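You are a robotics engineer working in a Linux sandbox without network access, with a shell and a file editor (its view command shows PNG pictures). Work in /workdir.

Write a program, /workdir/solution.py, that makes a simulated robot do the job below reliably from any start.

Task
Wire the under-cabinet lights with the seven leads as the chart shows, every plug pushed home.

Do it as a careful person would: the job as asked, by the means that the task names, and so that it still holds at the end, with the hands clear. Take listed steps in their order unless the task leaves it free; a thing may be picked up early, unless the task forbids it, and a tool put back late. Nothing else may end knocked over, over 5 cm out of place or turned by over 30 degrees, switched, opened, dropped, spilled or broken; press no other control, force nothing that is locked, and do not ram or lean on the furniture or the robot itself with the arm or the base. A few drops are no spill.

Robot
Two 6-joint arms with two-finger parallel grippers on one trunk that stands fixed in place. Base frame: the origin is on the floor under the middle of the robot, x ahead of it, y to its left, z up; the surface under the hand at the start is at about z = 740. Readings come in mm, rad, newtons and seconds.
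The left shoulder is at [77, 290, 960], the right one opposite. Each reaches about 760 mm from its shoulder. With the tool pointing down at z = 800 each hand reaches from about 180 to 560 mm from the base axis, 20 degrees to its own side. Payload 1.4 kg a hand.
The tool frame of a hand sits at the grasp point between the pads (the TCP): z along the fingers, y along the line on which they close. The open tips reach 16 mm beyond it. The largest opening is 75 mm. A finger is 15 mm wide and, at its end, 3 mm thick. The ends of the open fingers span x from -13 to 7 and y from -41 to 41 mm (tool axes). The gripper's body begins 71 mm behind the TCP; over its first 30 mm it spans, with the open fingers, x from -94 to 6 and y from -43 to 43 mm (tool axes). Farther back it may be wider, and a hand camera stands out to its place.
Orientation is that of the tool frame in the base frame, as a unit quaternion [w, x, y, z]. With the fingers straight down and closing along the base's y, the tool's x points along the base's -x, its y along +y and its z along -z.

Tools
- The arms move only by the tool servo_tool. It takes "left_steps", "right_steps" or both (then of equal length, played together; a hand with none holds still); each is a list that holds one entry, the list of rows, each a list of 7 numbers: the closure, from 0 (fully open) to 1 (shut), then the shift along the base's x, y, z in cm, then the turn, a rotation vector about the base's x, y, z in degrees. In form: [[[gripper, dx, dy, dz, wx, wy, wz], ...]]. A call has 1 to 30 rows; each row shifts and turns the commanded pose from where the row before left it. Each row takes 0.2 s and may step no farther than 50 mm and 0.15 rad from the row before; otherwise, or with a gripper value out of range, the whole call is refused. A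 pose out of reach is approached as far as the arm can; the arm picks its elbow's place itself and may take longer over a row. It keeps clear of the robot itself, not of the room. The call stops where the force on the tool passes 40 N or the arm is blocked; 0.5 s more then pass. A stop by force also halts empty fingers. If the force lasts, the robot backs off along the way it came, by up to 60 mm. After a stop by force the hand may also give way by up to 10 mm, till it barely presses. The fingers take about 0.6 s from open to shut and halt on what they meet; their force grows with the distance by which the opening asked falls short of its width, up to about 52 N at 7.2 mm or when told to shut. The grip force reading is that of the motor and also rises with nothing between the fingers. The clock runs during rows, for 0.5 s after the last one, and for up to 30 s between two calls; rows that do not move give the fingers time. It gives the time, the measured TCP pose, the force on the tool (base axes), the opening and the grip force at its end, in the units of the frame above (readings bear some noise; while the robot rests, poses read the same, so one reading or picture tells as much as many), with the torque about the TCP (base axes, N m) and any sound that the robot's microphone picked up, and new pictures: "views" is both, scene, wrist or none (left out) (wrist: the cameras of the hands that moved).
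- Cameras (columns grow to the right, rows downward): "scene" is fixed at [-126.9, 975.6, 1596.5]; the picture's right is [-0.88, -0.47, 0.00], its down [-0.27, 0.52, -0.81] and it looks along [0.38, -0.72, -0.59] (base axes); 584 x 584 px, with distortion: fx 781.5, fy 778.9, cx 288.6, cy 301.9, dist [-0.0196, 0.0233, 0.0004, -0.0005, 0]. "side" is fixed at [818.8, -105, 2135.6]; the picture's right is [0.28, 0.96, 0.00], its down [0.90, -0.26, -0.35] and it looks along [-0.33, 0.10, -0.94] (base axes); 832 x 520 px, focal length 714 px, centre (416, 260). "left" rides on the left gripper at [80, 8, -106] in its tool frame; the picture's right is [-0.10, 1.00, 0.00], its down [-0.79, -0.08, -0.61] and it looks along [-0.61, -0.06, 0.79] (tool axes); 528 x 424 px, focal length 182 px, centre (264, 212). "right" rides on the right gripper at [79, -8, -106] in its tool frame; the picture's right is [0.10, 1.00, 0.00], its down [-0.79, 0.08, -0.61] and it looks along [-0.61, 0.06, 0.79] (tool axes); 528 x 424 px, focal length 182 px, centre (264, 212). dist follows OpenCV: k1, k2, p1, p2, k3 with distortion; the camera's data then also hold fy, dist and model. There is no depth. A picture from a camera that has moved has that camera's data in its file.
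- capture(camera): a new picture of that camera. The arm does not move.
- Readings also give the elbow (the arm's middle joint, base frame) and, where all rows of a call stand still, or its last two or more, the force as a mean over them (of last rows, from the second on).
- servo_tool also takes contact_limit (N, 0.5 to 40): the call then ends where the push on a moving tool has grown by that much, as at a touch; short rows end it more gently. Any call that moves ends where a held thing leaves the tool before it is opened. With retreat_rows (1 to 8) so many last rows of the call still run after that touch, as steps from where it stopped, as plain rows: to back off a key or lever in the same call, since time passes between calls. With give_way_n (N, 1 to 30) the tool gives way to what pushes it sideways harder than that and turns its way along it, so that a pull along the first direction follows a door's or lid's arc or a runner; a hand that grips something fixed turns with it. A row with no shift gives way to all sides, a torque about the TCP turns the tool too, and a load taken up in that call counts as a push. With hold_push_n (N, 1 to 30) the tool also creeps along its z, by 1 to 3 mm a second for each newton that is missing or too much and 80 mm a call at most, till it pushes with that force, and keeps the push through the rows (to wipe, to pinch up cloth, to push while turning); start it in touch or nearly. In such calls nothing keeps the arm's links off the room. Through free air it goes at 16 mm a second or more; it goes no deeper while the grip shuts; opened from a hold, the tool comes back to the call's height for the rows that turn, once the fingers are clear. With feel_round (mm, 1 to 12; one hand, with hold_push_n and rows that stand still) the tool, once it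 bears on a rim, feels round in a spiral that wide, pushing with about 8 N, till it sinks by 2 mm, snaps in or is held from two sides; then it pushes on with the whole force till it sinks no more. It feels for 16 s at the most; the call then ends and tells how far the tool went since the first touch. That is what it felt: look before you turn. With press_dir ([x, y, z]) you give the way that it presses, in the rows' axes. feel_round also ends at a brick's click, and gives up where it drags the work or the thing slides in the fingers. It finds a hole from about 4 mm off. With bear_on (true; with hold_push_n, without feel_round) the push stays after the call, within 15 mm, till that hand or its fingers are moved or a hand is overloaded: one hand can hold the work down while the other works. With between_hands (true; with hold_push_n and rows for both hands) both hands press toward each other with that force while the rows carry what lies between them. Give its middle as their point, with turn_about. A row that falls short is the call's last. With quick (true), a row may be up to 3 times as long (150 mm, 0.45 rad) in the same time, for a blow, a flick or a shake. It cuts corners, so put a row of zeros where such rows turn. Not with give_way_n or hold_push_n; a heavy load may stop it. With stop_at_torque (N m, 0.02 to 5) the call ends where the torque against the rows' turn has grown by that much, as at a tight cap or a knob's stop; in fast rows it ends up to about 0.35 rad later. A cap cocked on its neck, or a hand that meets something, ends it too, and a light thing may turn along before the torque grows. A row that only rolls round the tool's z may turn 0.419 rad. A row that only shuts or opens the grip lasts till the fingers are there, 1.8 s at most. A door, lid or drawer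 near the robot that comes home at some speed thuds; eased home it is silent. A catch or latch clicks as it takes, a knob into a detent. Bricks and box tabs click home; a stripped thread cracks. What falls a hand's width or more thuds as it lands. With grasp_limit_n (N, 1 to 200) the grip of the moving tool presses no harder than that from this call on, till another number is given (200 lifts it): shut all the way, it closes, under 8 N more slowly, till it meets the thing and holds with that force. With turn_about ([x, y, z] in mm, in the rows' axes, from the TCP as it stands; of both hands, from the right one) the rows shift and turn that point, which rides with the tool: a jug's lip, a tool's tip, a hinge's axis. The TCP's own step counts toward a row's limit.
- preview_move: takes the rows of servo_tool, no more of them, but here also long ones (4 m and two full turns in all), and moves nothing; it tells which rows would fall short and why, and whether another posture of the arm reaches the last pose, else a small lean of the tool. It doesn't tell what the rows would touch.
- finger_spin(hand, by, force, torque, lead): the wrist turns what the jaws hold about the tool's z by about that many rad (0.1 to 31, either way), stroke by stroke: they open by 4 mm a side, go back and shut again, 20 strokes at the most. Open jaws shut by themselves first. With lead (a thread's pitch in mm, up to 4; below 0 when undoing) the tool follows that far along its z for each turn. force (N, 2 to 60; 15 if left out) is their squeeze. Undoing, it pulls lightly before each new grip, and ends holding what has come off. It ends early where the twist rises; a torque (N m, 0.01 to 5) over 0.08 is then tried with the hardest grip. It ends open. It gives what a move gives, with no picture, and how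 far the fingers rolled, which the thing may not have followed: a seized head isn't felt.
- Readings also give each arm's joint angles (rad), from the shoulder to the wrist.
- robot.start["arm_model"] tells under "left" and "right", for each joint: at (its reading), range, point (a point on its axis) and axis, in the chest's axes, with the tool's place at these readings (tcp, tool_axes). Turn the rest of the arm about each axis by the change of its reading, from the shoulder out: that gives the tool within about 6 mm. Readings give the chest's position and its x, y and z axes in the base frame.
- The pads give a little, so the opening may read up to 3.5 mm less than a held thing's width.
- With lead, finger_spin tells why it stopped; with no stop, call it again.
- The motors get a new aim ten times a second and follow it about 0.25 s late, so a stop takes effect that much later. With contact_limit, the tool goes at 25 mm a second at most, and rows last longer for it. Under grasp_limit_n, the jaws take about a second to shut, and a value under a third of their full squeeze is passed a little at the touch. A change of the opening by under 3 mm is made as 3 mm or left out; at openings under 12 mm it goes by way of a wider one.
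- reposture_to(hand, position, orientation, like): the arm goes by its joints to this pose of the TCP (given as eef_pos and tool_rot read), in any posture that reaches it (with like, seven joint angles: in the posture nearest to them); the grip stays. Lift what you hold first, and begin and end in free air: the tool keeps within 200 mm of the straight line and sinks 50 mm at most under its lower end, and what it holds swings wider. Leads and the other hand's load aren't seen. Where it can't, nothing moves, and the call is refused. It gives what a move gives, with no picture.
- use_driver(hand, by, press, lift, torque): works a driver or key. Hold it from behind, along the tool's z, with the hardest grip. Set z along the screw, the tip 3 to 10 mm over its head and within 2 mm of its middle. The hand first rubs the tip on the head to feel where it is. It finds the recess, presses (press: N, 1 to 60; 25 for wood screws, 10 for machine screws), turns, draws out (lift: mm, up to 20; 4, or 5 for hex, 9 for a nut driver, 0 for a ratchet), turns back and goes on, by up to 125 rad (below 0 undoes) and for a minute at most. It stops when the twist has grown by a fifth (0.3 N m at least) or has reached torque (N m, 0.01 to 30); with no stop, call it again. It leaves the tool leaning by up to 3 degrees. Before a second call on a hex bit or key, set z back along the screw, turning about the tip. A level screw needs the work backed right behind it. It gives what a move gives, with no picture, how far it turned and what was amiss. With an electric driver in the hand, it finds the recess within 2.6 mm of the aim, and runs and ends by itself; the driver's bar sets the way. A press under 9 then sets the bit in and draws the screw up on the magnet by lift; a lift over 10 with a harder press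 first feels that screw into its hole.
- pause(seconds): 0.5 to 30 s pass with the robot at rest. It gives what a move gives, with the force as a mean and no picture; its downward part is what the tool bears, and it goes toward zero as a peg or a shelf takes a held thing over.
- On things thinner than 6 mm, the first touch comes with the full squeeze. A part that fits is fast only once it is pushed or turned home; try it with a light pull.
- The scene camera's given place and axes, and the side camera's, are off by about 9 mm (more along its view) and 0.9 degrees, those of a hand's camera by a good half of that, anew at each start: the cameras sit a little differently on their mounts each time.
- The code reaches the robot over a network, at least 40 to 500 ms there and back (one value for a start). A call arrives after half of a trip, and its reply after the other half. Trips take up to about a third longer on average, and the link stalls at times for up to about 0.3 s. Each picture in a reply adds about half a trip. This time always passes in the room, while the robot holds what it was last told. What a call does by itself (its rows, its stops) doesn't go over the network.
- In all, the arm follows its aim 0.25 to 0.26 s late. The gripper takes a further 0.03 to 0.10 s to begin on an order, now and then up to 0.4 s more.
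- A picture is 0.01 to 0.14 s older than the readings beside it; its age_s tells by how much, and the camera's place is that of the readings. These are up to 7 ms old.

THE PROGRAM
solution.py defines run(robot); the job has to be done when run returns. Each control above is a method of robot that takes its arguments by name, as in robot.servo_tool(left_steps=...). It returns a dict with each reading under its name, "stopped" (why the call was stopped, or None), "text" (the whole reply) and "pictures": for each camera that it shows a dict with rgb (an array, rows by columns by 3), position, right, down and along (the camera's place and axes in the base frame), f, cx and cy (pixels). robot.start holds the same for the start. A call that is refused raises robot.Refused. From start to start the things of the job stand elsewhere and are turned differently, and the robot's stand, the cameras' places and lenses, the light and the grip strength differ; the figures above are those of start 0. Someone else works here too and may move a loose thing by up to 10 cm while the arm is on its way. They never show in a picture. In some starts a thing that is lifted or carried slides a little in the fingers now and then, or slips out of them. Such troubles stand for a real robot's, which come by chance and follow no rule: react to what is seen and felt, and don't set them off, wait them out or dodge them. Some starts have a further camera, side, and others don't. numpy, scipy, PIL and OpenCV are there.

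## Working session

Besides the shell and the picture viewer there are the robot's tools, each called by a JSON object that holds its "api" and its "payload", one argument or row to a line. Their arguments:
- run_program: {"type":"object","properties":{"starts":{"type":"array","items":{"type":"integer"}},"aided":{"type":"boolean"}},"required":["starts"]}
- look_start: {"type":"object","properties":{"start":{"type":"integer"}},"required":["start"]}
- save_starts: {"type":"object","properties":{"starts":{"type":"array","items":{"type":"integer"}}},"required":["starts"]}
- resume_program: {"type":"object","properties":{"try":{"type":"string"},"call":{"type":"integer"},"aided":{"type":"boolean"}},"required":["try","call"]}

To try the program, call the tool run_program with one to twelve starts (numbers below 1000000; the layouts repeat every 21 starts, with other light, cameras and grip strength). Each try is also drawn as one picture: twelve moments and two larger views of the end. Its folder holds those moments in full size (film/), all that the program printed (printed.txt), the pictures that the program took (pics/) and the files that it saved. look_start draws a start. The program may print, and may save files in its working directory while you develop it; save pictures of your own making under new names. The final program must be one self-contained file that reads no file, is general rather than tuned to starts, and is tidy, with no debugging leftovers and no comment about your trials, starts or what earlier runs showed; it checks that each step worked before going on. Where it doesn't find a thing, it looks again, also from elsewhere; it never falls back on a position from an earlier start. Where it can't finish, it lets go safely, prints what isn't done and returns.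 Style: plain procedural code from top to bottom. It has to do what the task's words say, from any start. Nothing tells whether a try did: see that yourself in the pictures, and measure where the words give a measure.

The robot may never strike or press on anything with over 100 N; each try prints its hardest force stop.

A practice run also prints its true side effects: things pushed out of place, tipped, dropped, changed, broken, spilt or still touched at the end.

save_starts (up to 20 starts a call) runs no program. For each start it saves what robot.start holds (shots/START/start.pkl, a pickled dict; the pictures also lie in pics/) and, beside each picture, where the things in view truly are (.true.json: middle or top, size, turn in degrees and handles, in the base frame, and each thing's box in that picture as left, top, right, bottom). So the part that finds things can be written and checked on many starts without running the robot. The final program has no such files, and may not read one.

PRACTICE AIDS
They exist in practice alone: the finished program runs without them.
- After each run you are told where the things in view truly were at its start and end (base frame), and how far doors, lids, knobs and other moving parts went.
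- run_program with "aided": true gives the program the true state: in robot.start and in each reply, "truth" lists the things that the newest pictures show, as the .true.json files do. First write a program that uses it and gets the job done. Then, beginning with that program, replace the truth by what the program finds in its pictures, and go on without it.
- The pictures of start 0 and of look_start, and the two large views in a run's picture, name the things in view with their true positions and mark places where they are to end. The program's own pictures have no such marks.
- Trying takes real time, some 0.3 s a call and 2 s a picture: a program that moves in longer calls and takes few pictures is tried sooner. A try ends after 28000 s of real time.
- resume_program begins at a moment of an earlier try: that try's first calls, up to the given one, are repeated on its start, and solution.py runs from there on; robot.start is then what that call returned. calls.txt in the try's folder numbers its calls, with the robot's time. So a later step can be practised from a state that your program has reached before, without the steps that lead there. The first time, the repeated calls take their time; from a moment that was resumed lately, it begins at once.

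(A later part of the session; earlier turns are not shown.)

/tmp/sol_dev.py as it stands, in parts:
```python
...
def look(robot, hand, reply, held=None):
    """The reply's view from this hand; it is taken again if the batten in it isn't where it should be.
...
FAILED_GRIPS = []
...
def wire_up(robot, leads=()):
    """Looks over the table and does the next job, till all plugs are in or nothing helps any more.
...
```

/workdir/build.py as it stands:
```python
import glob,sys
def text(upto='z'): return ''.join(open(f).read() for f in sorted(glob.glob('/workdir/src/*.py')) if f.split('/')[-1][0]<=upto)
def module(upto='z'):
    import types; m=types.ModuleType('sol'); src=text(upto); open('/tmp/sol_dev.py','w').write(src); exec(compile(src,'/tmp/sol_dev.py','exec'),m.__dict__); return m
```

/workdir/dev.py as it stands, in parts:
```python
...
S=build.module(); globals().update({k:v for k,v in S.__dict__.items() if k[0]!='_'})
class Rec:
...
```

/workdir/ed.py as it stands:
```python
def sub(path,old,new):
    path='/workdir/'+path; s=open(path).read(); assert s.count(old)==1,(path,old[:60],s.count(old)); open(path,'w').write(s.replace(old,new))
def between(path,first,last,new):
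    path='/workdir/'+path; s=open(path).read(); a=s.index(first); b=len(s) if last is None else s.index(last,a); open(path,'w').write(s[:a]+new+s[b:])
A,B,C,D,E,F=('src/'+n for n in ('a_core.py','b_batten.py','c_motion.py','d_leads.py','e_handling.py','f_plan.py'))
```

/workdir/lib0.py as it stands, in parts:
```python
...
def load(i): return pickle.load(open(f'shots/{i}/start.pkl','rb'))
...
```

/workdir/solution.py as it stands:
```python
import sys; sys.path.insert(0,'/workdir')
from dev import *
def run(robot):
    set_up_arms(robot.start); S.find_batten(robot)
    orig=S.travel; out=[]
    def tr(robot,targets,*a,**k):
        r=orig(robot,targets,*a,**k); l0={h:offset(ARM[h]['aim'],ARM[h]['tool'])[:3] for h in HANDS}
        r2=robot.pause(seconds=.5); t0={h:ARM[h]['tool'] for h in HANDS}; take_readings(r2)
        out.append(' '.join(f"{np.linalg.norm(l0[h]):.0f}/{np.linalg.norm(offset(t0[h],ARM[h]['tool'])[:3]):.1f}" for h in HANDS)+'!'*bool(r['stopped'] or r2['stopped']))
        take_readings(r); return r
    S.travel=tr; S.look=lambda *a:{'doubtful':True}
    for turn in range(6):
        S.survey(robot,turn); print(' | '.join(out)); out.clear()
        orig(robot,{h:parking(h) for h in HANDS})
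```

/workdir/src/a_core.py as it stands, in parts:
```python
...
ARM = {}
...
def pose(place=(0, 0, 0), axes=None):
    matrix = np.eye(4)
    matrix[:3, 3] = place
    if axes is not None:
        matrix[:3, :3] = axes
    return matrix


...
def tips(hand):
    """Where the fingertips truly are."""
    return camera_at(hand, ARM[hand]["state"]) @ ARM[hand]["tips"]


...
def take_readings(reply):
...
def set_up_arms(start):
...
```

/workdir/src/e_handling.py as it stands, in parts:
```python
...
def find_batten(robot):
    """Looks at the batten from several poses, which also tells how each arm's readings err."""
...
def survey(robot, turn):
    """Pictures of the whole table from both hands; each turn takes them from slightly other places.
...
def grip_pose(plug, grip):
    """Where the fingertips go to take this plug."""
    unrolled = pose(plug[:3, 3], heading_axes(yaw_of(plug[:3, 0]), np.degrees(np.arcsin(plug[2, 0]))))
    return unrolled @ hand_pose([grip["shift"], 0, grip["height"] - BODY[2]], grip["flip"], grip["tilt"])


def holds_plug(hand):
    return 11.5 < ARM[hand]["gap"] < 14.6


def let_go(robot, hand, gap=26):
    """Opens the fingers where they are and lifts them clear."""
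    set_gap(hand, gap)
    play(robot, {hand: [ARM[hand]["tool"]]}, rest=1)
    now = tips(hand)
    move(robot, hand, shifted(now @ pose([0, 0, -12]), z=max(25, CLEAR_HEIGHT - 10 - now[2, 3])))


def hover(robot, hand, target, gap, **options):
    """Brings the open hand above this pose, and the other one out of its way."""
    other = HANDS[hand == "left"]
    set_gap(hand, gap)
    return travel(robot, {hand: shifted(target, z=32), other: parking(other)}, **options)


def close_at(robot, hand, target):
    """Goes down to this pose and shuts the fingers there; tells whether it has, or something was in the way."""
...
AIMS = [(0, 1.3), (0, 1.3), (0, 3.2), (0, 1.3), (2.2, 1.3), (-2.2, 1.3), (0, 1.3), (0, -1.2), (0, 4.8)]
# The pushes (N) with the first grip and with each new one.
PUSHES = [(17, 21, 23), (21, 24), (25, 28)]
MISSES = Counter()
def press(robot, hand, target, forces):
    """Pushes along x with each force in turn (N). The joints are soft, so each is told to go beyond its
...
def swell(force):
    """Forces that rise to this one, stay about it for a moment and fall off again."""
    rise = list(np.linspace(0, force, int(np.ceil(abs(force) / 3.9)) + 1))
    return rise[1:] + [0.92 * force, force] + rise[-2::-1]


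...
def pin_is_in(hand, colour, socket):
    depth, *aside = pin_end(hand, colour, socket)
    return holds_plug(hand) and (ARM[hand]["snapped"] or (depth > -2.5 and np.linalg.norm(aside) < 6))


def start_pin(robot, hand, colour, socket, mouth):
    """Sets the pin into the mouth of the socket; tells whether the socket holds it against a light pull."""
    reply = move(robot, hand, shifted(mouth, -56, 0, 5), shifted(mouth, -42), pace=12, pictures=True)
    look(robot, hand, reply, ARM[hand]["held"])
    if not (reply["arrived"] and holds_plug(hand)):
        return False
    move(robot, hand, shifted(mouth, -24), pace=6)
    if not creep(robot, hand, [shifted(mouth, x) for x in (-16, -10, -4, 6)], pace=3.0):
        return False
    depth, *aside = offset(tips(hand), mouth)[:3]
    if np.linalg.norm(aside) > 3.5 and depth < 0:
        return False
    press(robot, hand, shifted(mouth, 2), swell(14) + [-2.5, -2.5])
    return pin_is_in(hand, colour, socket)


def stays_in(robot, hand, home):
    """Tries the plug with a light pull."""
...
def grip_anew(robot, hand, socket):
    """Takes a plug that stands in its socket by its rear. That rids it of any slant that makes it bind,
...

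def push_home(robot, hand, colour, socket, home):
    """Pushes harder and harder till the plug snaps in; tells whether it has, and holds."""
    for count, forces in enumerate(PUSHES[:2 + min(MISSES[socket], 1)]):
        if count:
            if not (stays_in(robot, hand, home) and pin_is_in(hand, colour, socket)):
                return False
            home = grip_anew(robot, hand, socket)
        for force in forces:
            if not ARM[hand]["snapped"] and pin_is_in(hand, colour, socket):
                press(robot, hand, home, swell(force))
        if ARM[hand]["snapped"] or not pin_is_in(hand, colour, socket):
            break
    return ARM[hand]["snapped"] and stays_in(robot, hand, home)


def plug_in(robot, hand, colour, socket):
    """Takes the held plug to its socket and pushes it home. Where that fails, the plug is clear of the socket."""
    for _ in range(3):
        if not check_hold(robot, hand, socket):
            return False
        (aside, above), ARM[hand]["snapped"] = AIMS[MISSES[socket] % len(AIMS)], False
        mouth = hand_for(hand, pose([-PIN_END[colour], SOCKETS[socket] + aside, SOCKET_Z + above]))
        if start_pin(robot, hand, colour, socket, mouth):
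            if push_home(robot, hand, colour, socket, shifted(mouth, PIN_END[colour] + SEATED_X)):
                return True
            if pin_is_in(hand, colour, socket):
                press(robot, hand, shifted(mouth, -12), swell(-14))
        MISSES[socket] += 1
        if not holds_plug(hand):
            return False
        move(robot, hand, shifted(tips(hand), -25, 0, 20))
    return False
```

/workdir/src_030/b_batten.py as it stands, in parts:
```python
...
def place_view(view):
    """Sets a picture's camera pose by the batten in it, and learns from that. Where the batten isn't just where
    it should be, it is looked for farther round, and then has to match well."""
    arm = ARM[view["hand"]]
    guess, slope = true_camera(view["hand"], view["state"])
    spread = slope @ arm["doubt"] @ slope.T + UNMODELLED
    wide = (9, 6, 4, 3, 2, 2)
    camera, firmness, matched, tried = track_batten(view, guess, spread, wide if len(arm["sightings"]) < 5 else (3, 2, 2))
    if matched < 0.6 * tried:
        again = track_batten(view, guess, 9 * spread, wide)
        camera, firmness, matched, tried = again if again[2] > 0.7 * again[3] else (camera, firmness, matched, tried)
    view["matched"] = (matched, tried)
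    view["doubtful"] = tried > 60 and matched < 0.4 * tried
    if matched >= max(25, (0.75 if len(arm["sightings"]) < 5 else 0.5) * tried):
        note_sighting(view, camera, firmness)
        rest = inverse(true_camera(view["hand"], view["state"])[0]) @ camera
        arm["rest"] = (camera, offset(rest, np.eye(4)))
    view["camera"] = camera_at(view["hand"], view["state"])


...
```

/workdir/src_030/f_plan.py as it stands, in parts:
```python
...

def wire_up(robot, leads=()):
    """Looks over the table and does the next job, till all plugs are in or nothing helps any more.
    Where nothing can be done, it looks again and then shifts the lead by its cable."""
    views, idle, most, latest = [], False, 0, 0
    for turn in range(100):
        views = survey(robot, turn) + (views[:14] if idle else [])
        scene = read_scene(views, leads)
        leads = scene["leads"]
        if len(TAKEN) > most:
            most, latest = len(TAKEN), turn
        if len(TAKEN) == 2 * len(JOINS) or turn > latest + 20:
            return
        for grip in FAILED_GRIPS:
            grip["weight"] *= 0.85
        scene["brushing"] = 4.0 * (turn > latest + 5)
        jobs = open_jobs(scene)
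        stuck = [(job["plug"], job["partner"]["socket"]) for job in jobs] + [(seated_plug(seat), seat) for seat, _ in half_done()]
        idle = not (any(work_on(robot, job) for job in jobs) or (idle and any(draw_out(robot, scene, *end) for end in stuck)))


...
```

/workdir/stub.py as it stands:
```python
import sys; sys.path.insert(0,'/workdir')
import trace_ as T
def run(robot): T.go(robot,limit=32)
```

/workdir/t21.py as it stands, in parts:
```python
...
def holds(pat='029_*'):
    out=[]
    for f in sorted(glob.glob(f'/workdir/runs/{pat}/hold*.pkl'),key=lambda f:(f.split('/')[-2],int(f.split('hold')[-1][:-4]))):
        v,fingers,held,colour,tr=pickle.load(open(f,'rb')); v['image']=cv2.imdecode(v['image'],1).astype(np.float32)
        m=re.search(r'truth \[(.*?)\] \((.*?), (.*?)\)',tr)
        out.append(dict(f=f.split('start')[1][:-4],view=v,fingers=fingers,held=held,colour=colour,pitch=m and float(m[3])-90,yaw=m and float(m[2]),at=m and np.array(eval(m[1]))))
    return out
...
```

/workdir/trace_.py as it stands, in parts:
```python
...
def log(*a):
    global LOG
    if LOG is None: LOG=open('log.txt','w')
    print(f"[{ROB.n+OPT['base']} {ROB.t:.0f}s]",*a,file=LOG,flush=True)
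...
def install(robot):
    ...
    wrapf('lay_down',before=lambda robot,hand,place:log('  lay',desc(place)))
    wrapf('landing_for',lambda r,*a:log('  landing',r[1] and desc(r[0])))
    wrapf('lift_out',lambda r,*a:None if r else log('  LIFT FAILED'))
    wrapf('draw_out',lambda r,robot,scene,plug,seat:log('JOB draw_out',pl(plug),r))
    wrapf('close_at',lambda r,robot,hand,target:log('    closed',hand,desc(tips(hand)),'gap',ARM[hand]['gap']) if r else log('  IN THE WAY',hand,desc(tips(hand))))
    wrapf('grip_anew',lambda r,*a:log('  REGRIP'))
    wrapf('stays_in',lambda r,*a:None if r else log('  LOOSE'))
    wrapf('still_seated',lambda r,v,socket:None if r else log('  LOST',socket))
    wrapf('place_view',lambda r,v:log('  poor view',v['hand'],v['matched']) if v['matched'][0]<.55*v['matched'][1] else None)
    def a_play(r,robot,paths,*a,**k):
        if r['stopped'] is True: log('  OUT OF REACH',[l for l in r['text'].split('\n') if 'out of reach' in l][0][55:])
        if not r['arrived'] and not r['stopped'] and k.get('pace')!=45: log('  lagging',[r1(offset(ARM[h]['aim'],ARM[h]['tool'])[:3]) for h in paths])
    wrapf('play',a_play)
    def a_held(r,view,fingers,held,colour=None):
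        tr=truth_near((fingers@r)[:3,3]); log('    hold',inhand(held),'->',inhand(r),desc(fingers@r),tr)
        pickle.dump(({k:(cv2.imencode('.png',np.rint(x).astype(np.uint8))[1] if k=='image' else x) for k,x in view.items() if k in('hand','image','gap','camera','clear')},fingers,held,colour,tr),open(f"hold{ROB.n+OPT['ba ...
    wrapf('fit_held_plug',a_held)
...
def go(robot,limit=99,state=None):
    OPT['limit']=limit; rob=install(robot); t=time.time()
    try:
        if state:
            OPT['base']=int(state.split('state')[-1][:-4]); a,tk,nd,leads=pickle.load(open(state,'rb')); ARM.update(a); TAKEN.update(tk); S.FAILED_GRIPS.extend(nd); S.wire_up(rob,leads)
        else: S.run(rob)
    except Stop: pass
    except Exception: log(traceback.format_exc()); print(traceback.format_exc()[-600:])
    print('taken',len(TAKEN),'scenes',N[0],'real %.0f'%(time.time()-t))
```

```bash
cd /workdir && PYTHONPATH=/workdir python - <<'E'
from ed import *
sub(B,'''    view["matched"] = (matched, tried)
''','')
sub(F,'def wire_up(robot, leads=()):','def wire_up(robot):')
sub(F,'views, idle, most, latest = [], False, 0, 0','views, leads, idle, most, latest = [], [], False, 0, 0')
sub('trace_.py',"""log('  poor view',v['hand'],v['matched']) if v['matched'][0]<.55*v['matched'][1] else None""","""log('  poor view',v['hand']) if v['doubtful'] else None""")
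sub('trace_.py',"S.FAILED_GRIPS.extend(nd); S.wire_up(rob,leads)","S.FAILED_GRIPS.extend(nd); rs=S.read_scene; S.read_scene=lambda v,e:rs(v,e or leads); S.wire_up(rob)")
E
cat > mk.py <<'E'
import build; open('/workdir/solution.py','w').write(build.text())
E
python mk.py; python -c "import solution"; wc solution.py; awk 'length>130' solution.py | wc -l
```

```text
 1698 11186 86822 solution.py
1
```

{"api": "run_program", "payload": {
  "starts": [39,40,51]
}}

```text
start 39: the program ran to its end; ended at 1208 s after 483 calls; force stops 0; side effects: none; picture: runs/034_start39/film.png
truly, at the start (base frame, mm): white lead middle [328.0, 393.0, 743.0]; white plug middle [433.0, 398.0, 747.0], turned -104.0 degrees; white plug middle [418.0, 339.0, 747.0], turned -104.0 degrees; white lead middle [357.0, 270.0, 743.0]; white plug middle [459.0, 299.0, 747.0], turned -91.0 degrees; white plug middle [458.0, 239.0, 747.0], turned -91.0 degrees; blue lead middle [331.0, 171.0, 743.0]; blue plug middle [440.0, 182.0, 747.0], turned -100.0 degrees; blue plug middle [429.0, 123.0, 747.0], turned -100.0 degrees; white lead middle [411.0, 46.0, 743.0]; white plug middle [510.0, 79.0, 747.0], turned -88.0 degrees; white plug middle [512.0, 19.0, 747.0], turned -88.0 degrees; white lead middle [322.0, -134.0, 743.0]; white plug middle [425.0, -110.0, 747.0], turned -94.0 degrees; white plug middle [421.0, -170.0, 747.0], turned -94.0 degrees; black lead middle [392.0, -322.0, 745.0]
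truly, at the end (base frame, mm): white lead middle [464.0, 222.0, 766.0]; white plug middle [547.0, 333.0, 782.0], turned -90.0 degrees; white plug middle [547.0, 115.0, 782.0], turned -90.0 degrees; white lead middle [451.0, 360.0, 761.0]; white plug middle [547.0, 430.0, 782.0], turned -90.0 degrees; white plug middle [547.0, 293.0, 782.0], turned -90.0 degrees; blue lead middle [447.0, -26.0, 761.0]; blue plug middle [549.0, 35.0, 782.0], turned -90.0 degrees; blue plug middle [548.0, -92.0, 782.0], turned -90.0 degrees; white lead middle [457.0, -92.0, 761.0]; white plug middle [547.0, -5.0, 782.0], turned -90.0 degrees; white plug middle [547.0, -176.0, 782.0], turned -90.0 degrees; white lead middle [447.0, -247.0, 761.0]; white plug middle [547.0, -216.0, 782.0], turned -90.0 degrees; white plug middle [545.0, -273.0, 782.0], turned -90.0 degrees; black lead middle [448.0, 144.0, 760.0]

start 40: the program ran to its end; ended at 1062 s after 435 calls; force stops 0; side effects: none; picture: runs/034_start40/film.png
truly, at the start (base frame, mm): white lead middle [313.0, 259.0, 743.0]; white plug middle [416.0, 251.0, 747.0], turned -111.0 degrees; white plug middle [395.0, 195.0, 747.0], turned -111.0 degrees; white lead middle [336.0, 117.0, 743.0]; white plug middle [439.0, 91.0, 747.0], turned -120.0 degrees; white plug middle [409.0, 40.0, 747.0], turned -120.0 degrees; blue lead middle [419.0, 11.0, 744.0]; blue plug middle [506.0, 84.0, 747.0], turned -97.0 degrees; blue plug middle [499.0, 25.0, 747.0], turned -97.0 degrees; white lead middle [400.0, -77.0, 743.0]; white plug middle [503.0, -86.0, 747.0], turned -112.0 degrees; white plug middle [481.0, -141.0, 747.0], turned -112.0 degrees; white lead middle [348.0, -270.0, 743.0]; white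 plug middle [452.0, -248.0, 747.0], turned -95.0 degrees; white plug middle [447.0, -308.0, 747.0], turned -95.0 degrees; black lead middle [382.0, -383.0, 743.0]
truly, at the end (base frame, mm): white lead middle [453.0, 210.0, 760.0]; white plug middle [547.0, 280.0, 782.0], turned -90.0 degrees; white plug middle [546.0, 143.0, 781.0], turned -90.0 degrees; white lead middle [461.0, 73.0, 763.0]; white plug middle [547.0, 183.0, 782.0], turned -89.0 degrees; white plug middle [547.0, -35.0, 782.0], turned -90.0 degrees; blue lead middle [459.0, -210.0, 764.0]; blue plug middle [549.0, -115.0, 782.0], turned -90.0 degrees; blue plug middle [549.0, -242.0, 782.0], turned -90.0 degrees; white lead middle [456.0, -241.0, 759.0]; white plug middle [546.0, -155.0, 781.0], turned -89.0 degrees; white plug middle [547.0, -326.0, 782.0], turned -90.0 degrees; white lead middle [448.0, -397.0, 761.0]; white plug middle [546.0, -366.0, 782.0], turned -90.0 degrees; white plug middle [547.0, -423.0, 782.0], turned -90.0 degrees; black lead middle [447.0, -11.0, 761.0]

start 51: the program ran to its end; ended at 1076 s after 469 calls; force stops 0; side effects: none; picture: runs/034_start51/film.png
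truly, at the start (base frame, mm): white lead middle [357.0, 259.0, 743.0]; white plug middle [449.0, 308.0, 747.0], turned -79.0 degrees; white plug middle [460.0, 249.0, 747.0], turned -79.0 degrees; white lead middle [408.0, 102.0, 743.0]; white plug middle [495.0, 163.0, 747.0], turned -72.0 degrees; white plug middle [514.0, 106.0, 747.0], turned -71.0 degrees; blue lead middle [334.0, 32.0, 745.0]; blue plug middle [446.0, 30.0, 747.0], turned -106.0 degrees; blue plug middle [425.0, -28.0, 747.0], turned -108.0 degrees; white lead middle [399.0, -40.0, 743.0]; white plug middle [501.0, -15.0, 747.0], turned -93.0 degrees; white plug middle [497.0, -75.0, 747.0], turned -94.0 degrees; white lead middle [383.0, -302.0, 743.0]; white plug middle [458.0, -228.0, 747.0], turned -62.0 degrees; white plug middle [486.0, -281.0, 747.0], turned -62.0 degrees; black lead middle [296.0, -392.0, 744.0]
truly, at the end (base frame, mm): white lead middle [453.0, 260.0, 760.0]; white plug middle [547.0, 330.0, 782.0], turned -90.0 degrees; white plug middle [547.0, 193.0, 782.0], turned -90.0 degrees; white lead middle [462.0, 123.0, 761.0]; white plug middle [546.0, 233.0, 782.0], turned -89.0 degrees; white plug middle [547.0, 15.0, 782.0], turned -91.0 degrees; blue lead middle [448.0, -126.0, 761.0]; blue plug middle [549.0, -65.0, 782.0], turned -90.0 degrees; blue plug middle [549.0, -192.0, 782.0], turned -90.0 degrees; white lead middle [457.0, -192.0, 760.0]; white plug middle [547.0, -105.0, 782.0], turned -90.0 degrees; white plug middle [547.0, -276.0, 782.0], turned -90.0 degrees; white lead middle [448.0, -345.0, 761.0]; white plug middle [547.0, -316.0, 782.0], turned -90.0 degrees; white plug middle [547.0, -373.0, 782.0], turned -90.0 degrees; black lead middle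 [464.0, 44.0, 764.0]
```

```bash
cd /workdir; ls runs/034_start39 runs/034_start39/film; ls runs/034_start39/pics | tail -8; cat runs/034_start39/printed.txt | head; tail -3 runs/034_start39/calls.txt; cat runs/034_start39/pics/$(ls runs/034_start39/pics | tail -2 | head -1) | head -c 600
```

```text
runs/034_start39:
calls.txt
film
film.png
pics
printed.txt
solution.py

runs/034_start39/film:
00_0s.png
01_43s.png
02_80s.png
03_134s.png
04_192s.png
05_285s.png
06_359s.png
07_518s.png
08_716s.png
09_957s.png
10_1064s.png
11_1208s.png
534_left.json
534_left.png
534_right.json
534_right.png
535_left.json
535_left.png
535_right.json
535_right.png
481 1199.7 s servo_tool
482 1202.2 s servo_tool
483 1207.6 s servo_tool
{"position": [368.5, -75.2, 972.0], "right": [-0.1063, 0.994, -0.0275], "down": [0.6874, 0.0935, 0.7203], "along": [0.7185, 0.0577, -0.6932], "f": 181.8, "cx": 264.0, "cy": 212.0, "age_s": 0.034}
```

View /workdir/runs/034_start39/film.png

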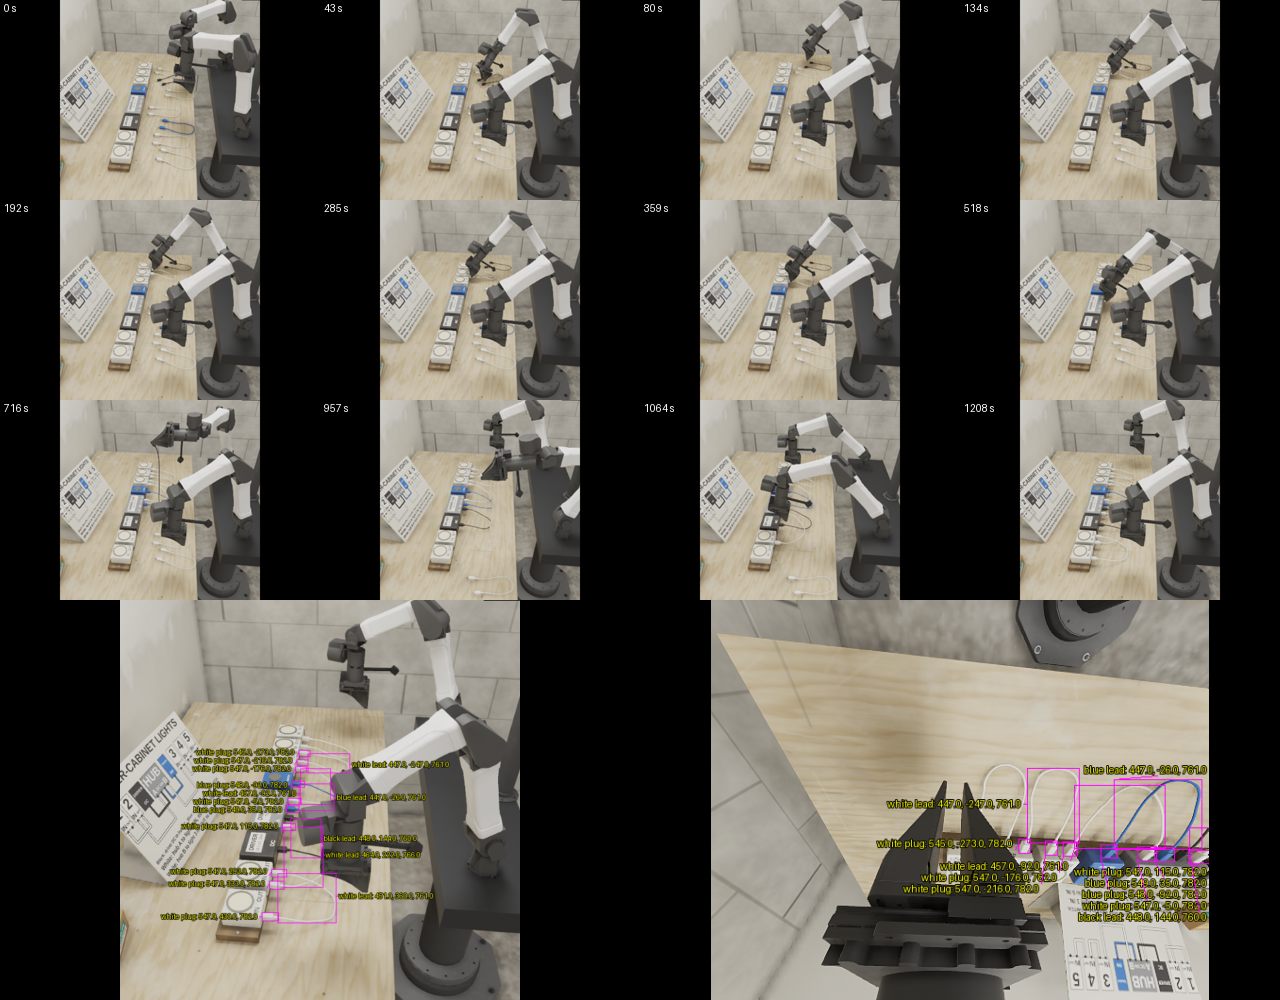

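```bash
cd /workdir && cat > zoom.py <<'E'
import sys,glob,json,numpy as np,cv2
d,x,y=sys.argv[1],float(sys.argv[2]),float(sys.argv[3]); lo,hi=(int(a) for a in sys.argv[4:6]) if len(sys.argv)>4 else (0,9999)
P=np.array([x,y,782.]); C=[]
for f in sorted(glob.glob(f'runs/{d}/pics/*t.json')):
    n=int(f.split('/')[-1].split('_')[0])
    if not lo<=n<=hi: continue
    j=json.load(open(f)); v=P-j['position']; z=v@j['along']
    if z<50: continue
    u=np.array([v@j['right'],v@j['down']])*j['f']/z+[j['cx'],j['cy']]
    if 40<u[0]<490 and 30<u[1]<390 and not(u[1]>200 and 150<u[0]<380): C.append((z,n,f,u))
C=sorted(sorted(C,key=lambda c:c[0])[:8],key=lambda c:c[1]); T=[]
for z,n,f,u in C:
    im=cv2.imread(f[:-4]+'png'); t=cv2.resize(cv2.getRectSubPix(im,(90,60),tuple(u)),None,fx=4,fy=4,interpolation=cv2.INTER_CUBIC)[::-1,::-1].copy()
    cv2.putText(t,f'{n} {z:.0f}',(3,14),0,.5,(0,0,255)); T.append(t)
T+= [T[0]*0]*(-len(T)%4); cv2.imwrite('v/a.png',np.vstack([np.hstack(T[i:i+4]) for i in range(0,len(T),4)]))
E
python zoom.py 034_start39 555 -273 380 540
```

```text
(no output)
```

View /workdir/v/a.png

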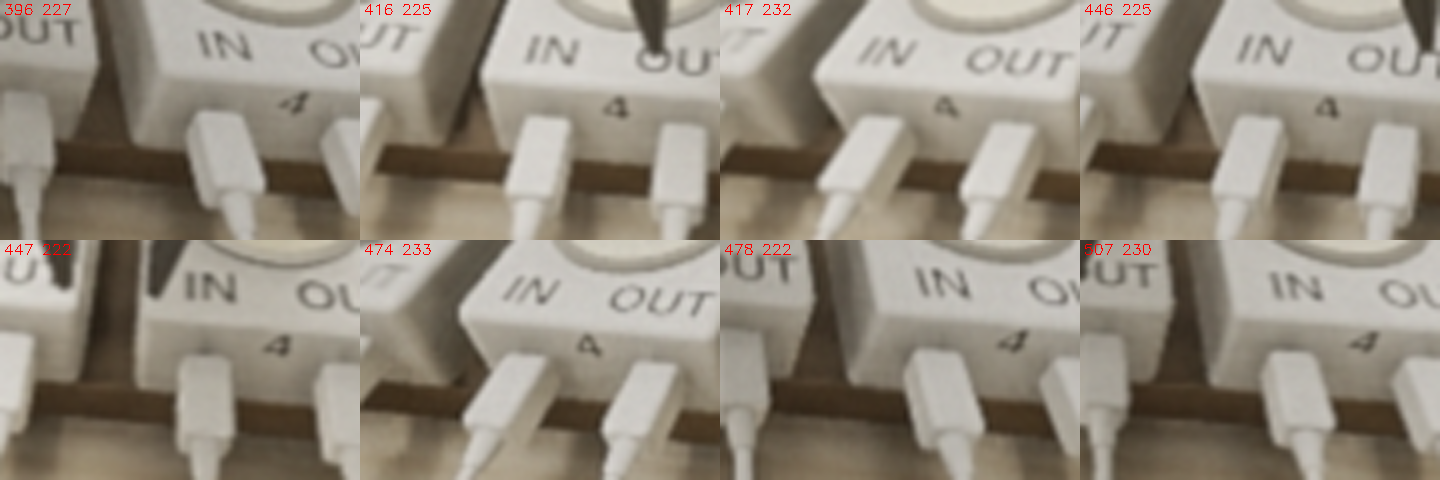

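{"api": "save_starts", "payload": {
  "starts": [39]
}}

```text
shots/39: start.pkl, pics/000_scene.true.json, pics/000_right.true.json, pics/000_left.true.json, pics/000_side.true.json
```

```bash
cd /workdir && cp solution.py sol_034.py && cat > solution.py <<'E'
import sys; sys.path.insert(0,'/workdir')
from dev import *
def run(robot):
    rob=Rec(robot); set_up_arms(pickle.load(open('/workdir/shots/39/start.pkl','rb'))); take_readings(robot.start)
    for h in HANDS: ARM[h]['aim']=ARM[h]['tool']
    for c,a,b in JOINS: TAKEN[a]=TAKEN[b]=c
    print(S.find_batten(rob)); S.survey(rob,0); h='right'
    def tr(y):
        r=rob.capture(camera='scene'); return [(t['centre'],t['yaw'],t['tilt']) for t in r['truth'] if 'plug' in t['name'] and abs(t['centre'][1]-y)<10]
    pickle.dump(ARM,open('arm.pkl','wb')); print('calls',rob.n)
    for s,y in (('4 IN',-273),('3 IN',-176)):
        plug=pose([SEATED_X,SOCKETS[s],SOCKET_Z]); T=grip_pose(plug,{"shift":-6,"height":4,"flip":0,"tilt":35})
        print(s,'before',tr(y))
        r=hover(rob,h,T,24,pictures=True); look(rob,h,r); print(close_at(rob,h,T),ARM[h]['gap'],tr(y)); home=tips(h)
        for F in ([-2,-4,-4,-4],[0],swell(12),swell(17),swell(21),[-2,-4,-4,-4],[0]):
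            r=press(rob,h,home,F); print(max(F),min(F),np.round(tips(h)[:3,3]-home[:3,3],1),r['text'].partition('heard')[2][:20],tr(y))
        let_go(rob,h); print('after',tr(y))
E
```

```text
(no output)
```

{"api": "resume_program", "payload": {
  "try": "034_start39",
  "call": 483,
  "aided": true
}}

```text
start 39: the program ran to its end; ended at 1297 s after 64 calls; force stops 0; side effects: none; picture: runs/036_start39/film.png
truly, at the start (base frame, mm): white lead middle [328.0, 393.0, 743.0]; white plug middle [433.0, 398.0, 747.0], turned -104.0 degrees; white plug middle [418.0, 339.0, 747.0], turned -104.0 degrees; white lead middle [357.0, 270.0, 743.0]; white plug middle [459.0, 299.0, 747.0], turned -91.0 degrees; white plug middle [458.0, 239.0, 747.0], turned -91.0 degrees; blue lead middle [331.0, 171.0, 743.0]; blue plug middle [440.0, 182.0, 747.0], turned -100.0 degrees; blue plug middle [429.0, 123.0, 747.0], turned -100.0 degrees; white lead middle [411.0, 46.0, 743.0]; white plug middle [510.0, 79.0, 747.0], turned -88.0 degrees; white plug middle [512.0, 19.0, 747.0], turned -88.0 degrees; white lead middle [322.0, -134.0, 743.0]; white plug middle [425.0, -110.0, 747.0], turned -94.0 degrees; white plug middle [421.0, -170.0, 747.0], turned -94.0 degrees; black lead middle [392.0, -322.0, 745.0]
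truly, at the end (base frame, mm): white lead middle [464.0, 222.0, 766.0]; white plug middle [547.0, 333.0, 782.0], turned -90.0 degrees; white plug middle [547.0, 115.0, 782.0], turned -90.0 degrees; white lead middle [451.0, 360.0, 761.0]; white plug middle [547.0, 430.0, 782.0], turned -90.0 degrees; white plug middle [547.0, 293.0, 782.0], turned -90.0 degrees; blue lead middle [447.0, -26.0, 761.0]; blue plug middle [549.0, 35.0, 782.0], turned -90.0 degrees; blue plug middle [548.0, -92.0, 782.0], turned -90.0 degrees; white lead middle [457.0, -92.0, 761.0]; white plug middle [547.0, -5.0, 782.0], turned -90.0 degrees; white plug middle [547.0, -176.0, 782.0], turned -90.0 degrees; white lead middle [448.0, -247.0, 761.0]; white plug middle [547.0, -216.0, 782.0], turned -90.0 degrees; white plug middle [547.0, -273.0, 782.0], turned -90.0 degrees; black lead middle [448.0, 144.0, 760.0]
True
calls 13
4 IN before [([545.0, -273.0, 782.0], -90.0, 91)]
True 13.1 [([545.0, -273.0, 782.0], -90.0, 91)]
-2 -4 [-1.2 -0.2 -0.3]  [([545.0, -273.0, 782.0], -90.0, 91)]
0 0 [0.4 0.2 0.4]  [([545.0, -273.0, 782.0], -90.0, 91)]
12.0 0.0 [ 0.1  0.1 -0. ]  [([545.0, -273.0, 782.0], -90.0, 91)]
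17.0 0.0 [0.3 0.4 0.4]  [([545.0, -273.0, 782.0], -90.0, 91)]
21.0 0.0 [1.5 0.6 0.1]  [([547.0, -273.0, 782.0], -90.0, 92)]
-2 -4 [ 0.2 -0.1 -0.6]  [([547.0, -273.0, 782.0], -90.0, 91)]
0 0 [ 1.6 -0.6 -0.2]  [([547.0, -273.0, 782.0], -90.0, 91)]
after [([547.0, -273.0, 782.0], -90.0, 91)]
3 IN before [([547.0, -176.0, 782.0], -90.0, 90)]
True 13.1 [([547.0, -176.0, 782.0], -90.0, 90)]
-2 -4 [-1.6  1.6 -0.8]  [([547.0, -176.0, 782.0], -90.0, 90)]
0 0 [-0.1 -0.4 -0. ]  [([547.0, -176.0, 782.0], -90.0, 90)]
12.0 0.0 [-0.1  1.2  0. ]  [([547.0, -176.0, 782.0], -90.0, 90)]
17.0 0.0 [-0.1  1.2  0.1]  [([547.0, -176.0, 782.0], -90.0, 90)]
21.0 0.0 [ 0.2 -0.5 -0.1]  [([547.0, -176.0, 782.0], -90.0, 90)]
-2 -4 [-1.7  1.5 -0.5]  [([547.0, -176.0, 782.0], -90.0, 90)]
0 0 [-0.   0.5 -0.2]  [([547.0, -176.0, 782.0], -90.0, 90)]
after [([547.0, -176.0, 782.0], -90.0, 90)]
```

```bash
cd /workdir && PYTHONPATH=/workdir python - <<'E'
from ed import *
between(E,'def push_home(','def plug_in(','''def push_home(robot, hand, colour, socket, home):
    """Pushes harder and harder till the plug snaps in, and once more, since the snap comes just short of the end.
    Tells whether it is in and holds."""
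    needed = FIRST_PUSH
    for count, forces in enumerate(PUSHES[:2 + min(MISSES[socket], 1)]):
        if count:
            if not (stays_in(robot, hand, home) and pin_is_in(hand, colour, socket)):
                return False
            home = grip_anew(robot, hand, socket)
        for force in forces:
            if not ARM[hand]["snapped"] and pin_is_in(hand, colour, socket):
                press(robot, hand, home, swell(force))
                needed = force
        if ARM[hand]["snapped"] or not pin_is_in(hand, colour, socket):
            break
    if not (ARM[hand]["snapped"] and holds_plug(hand)):
        return False
    press(robot, hand, home, swell(np.clip(needed + 3, 20, 25)))
    return stays_in(robot, hand, home)


''')
sub(E,'''# The pushes (N) with the first grip and with each new one.
PUSHES''','''# The push (N) that sets the pin in, and those that follow with the first grip and with each new one.
FIRST_PUSH = 14
PUSHES''')
sub(E,'swell(14) + [-2.5, -2.5]','swell(FIRST_PUSH) + [-2.5, -2.5]')
E
cp stub.py solution.py; cat lg.sh
```

```text
#!/bin/bash
# compact job-level log
grep -v '   hold \|fit share\|press\|settled\|crept\|heard: snap$\|SCENE\|blocked\|closed\|lagging\|!  taken' runs/$1/log.txt | sed -e "s/{'tilt': \([0-9]*\).0, 'flip': \([0-9]*\).0, 'shift': \([-0-9]*\).0, 'height': \([0-9.]*\), 'gap': \([0-9]*\).0, 'room': \([-0-9.]*\), 'worth': [-0-9.]*}/t\1 f\2 s\3 h\4 g\5 r\6/" -e 's/; the commanded pose.*//' -e 's/ s[0-9.]* t[0-9.]*)/)/' -e 's/ [0-9]*s\]/]/' -e 's/ \[[-0-9., ]*\] ang.*//' -e 's/t35 f0 s-5 h3.0 g27 r4.0//' -e 's/ gap 13.[0-9]//' -e 's/, 7.0\] ypr \[\([-0-9]*\).*/ \1d]/' -e 's/plug_in .* ok/OK/' -e 's/take \(.\)[a-z]*/\1/' -e 's/ b[0-9][0-9.]*//' -e 's/landing/land/' | cut -c1-${2:-110} | tr '\n' ' ' | sed -e 's/\[[0-9]*\]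   */; /g' -e 's/\[\([0-9]*\)\] JOB/\n\1/g' -e 's/  */ /g'; echo
```

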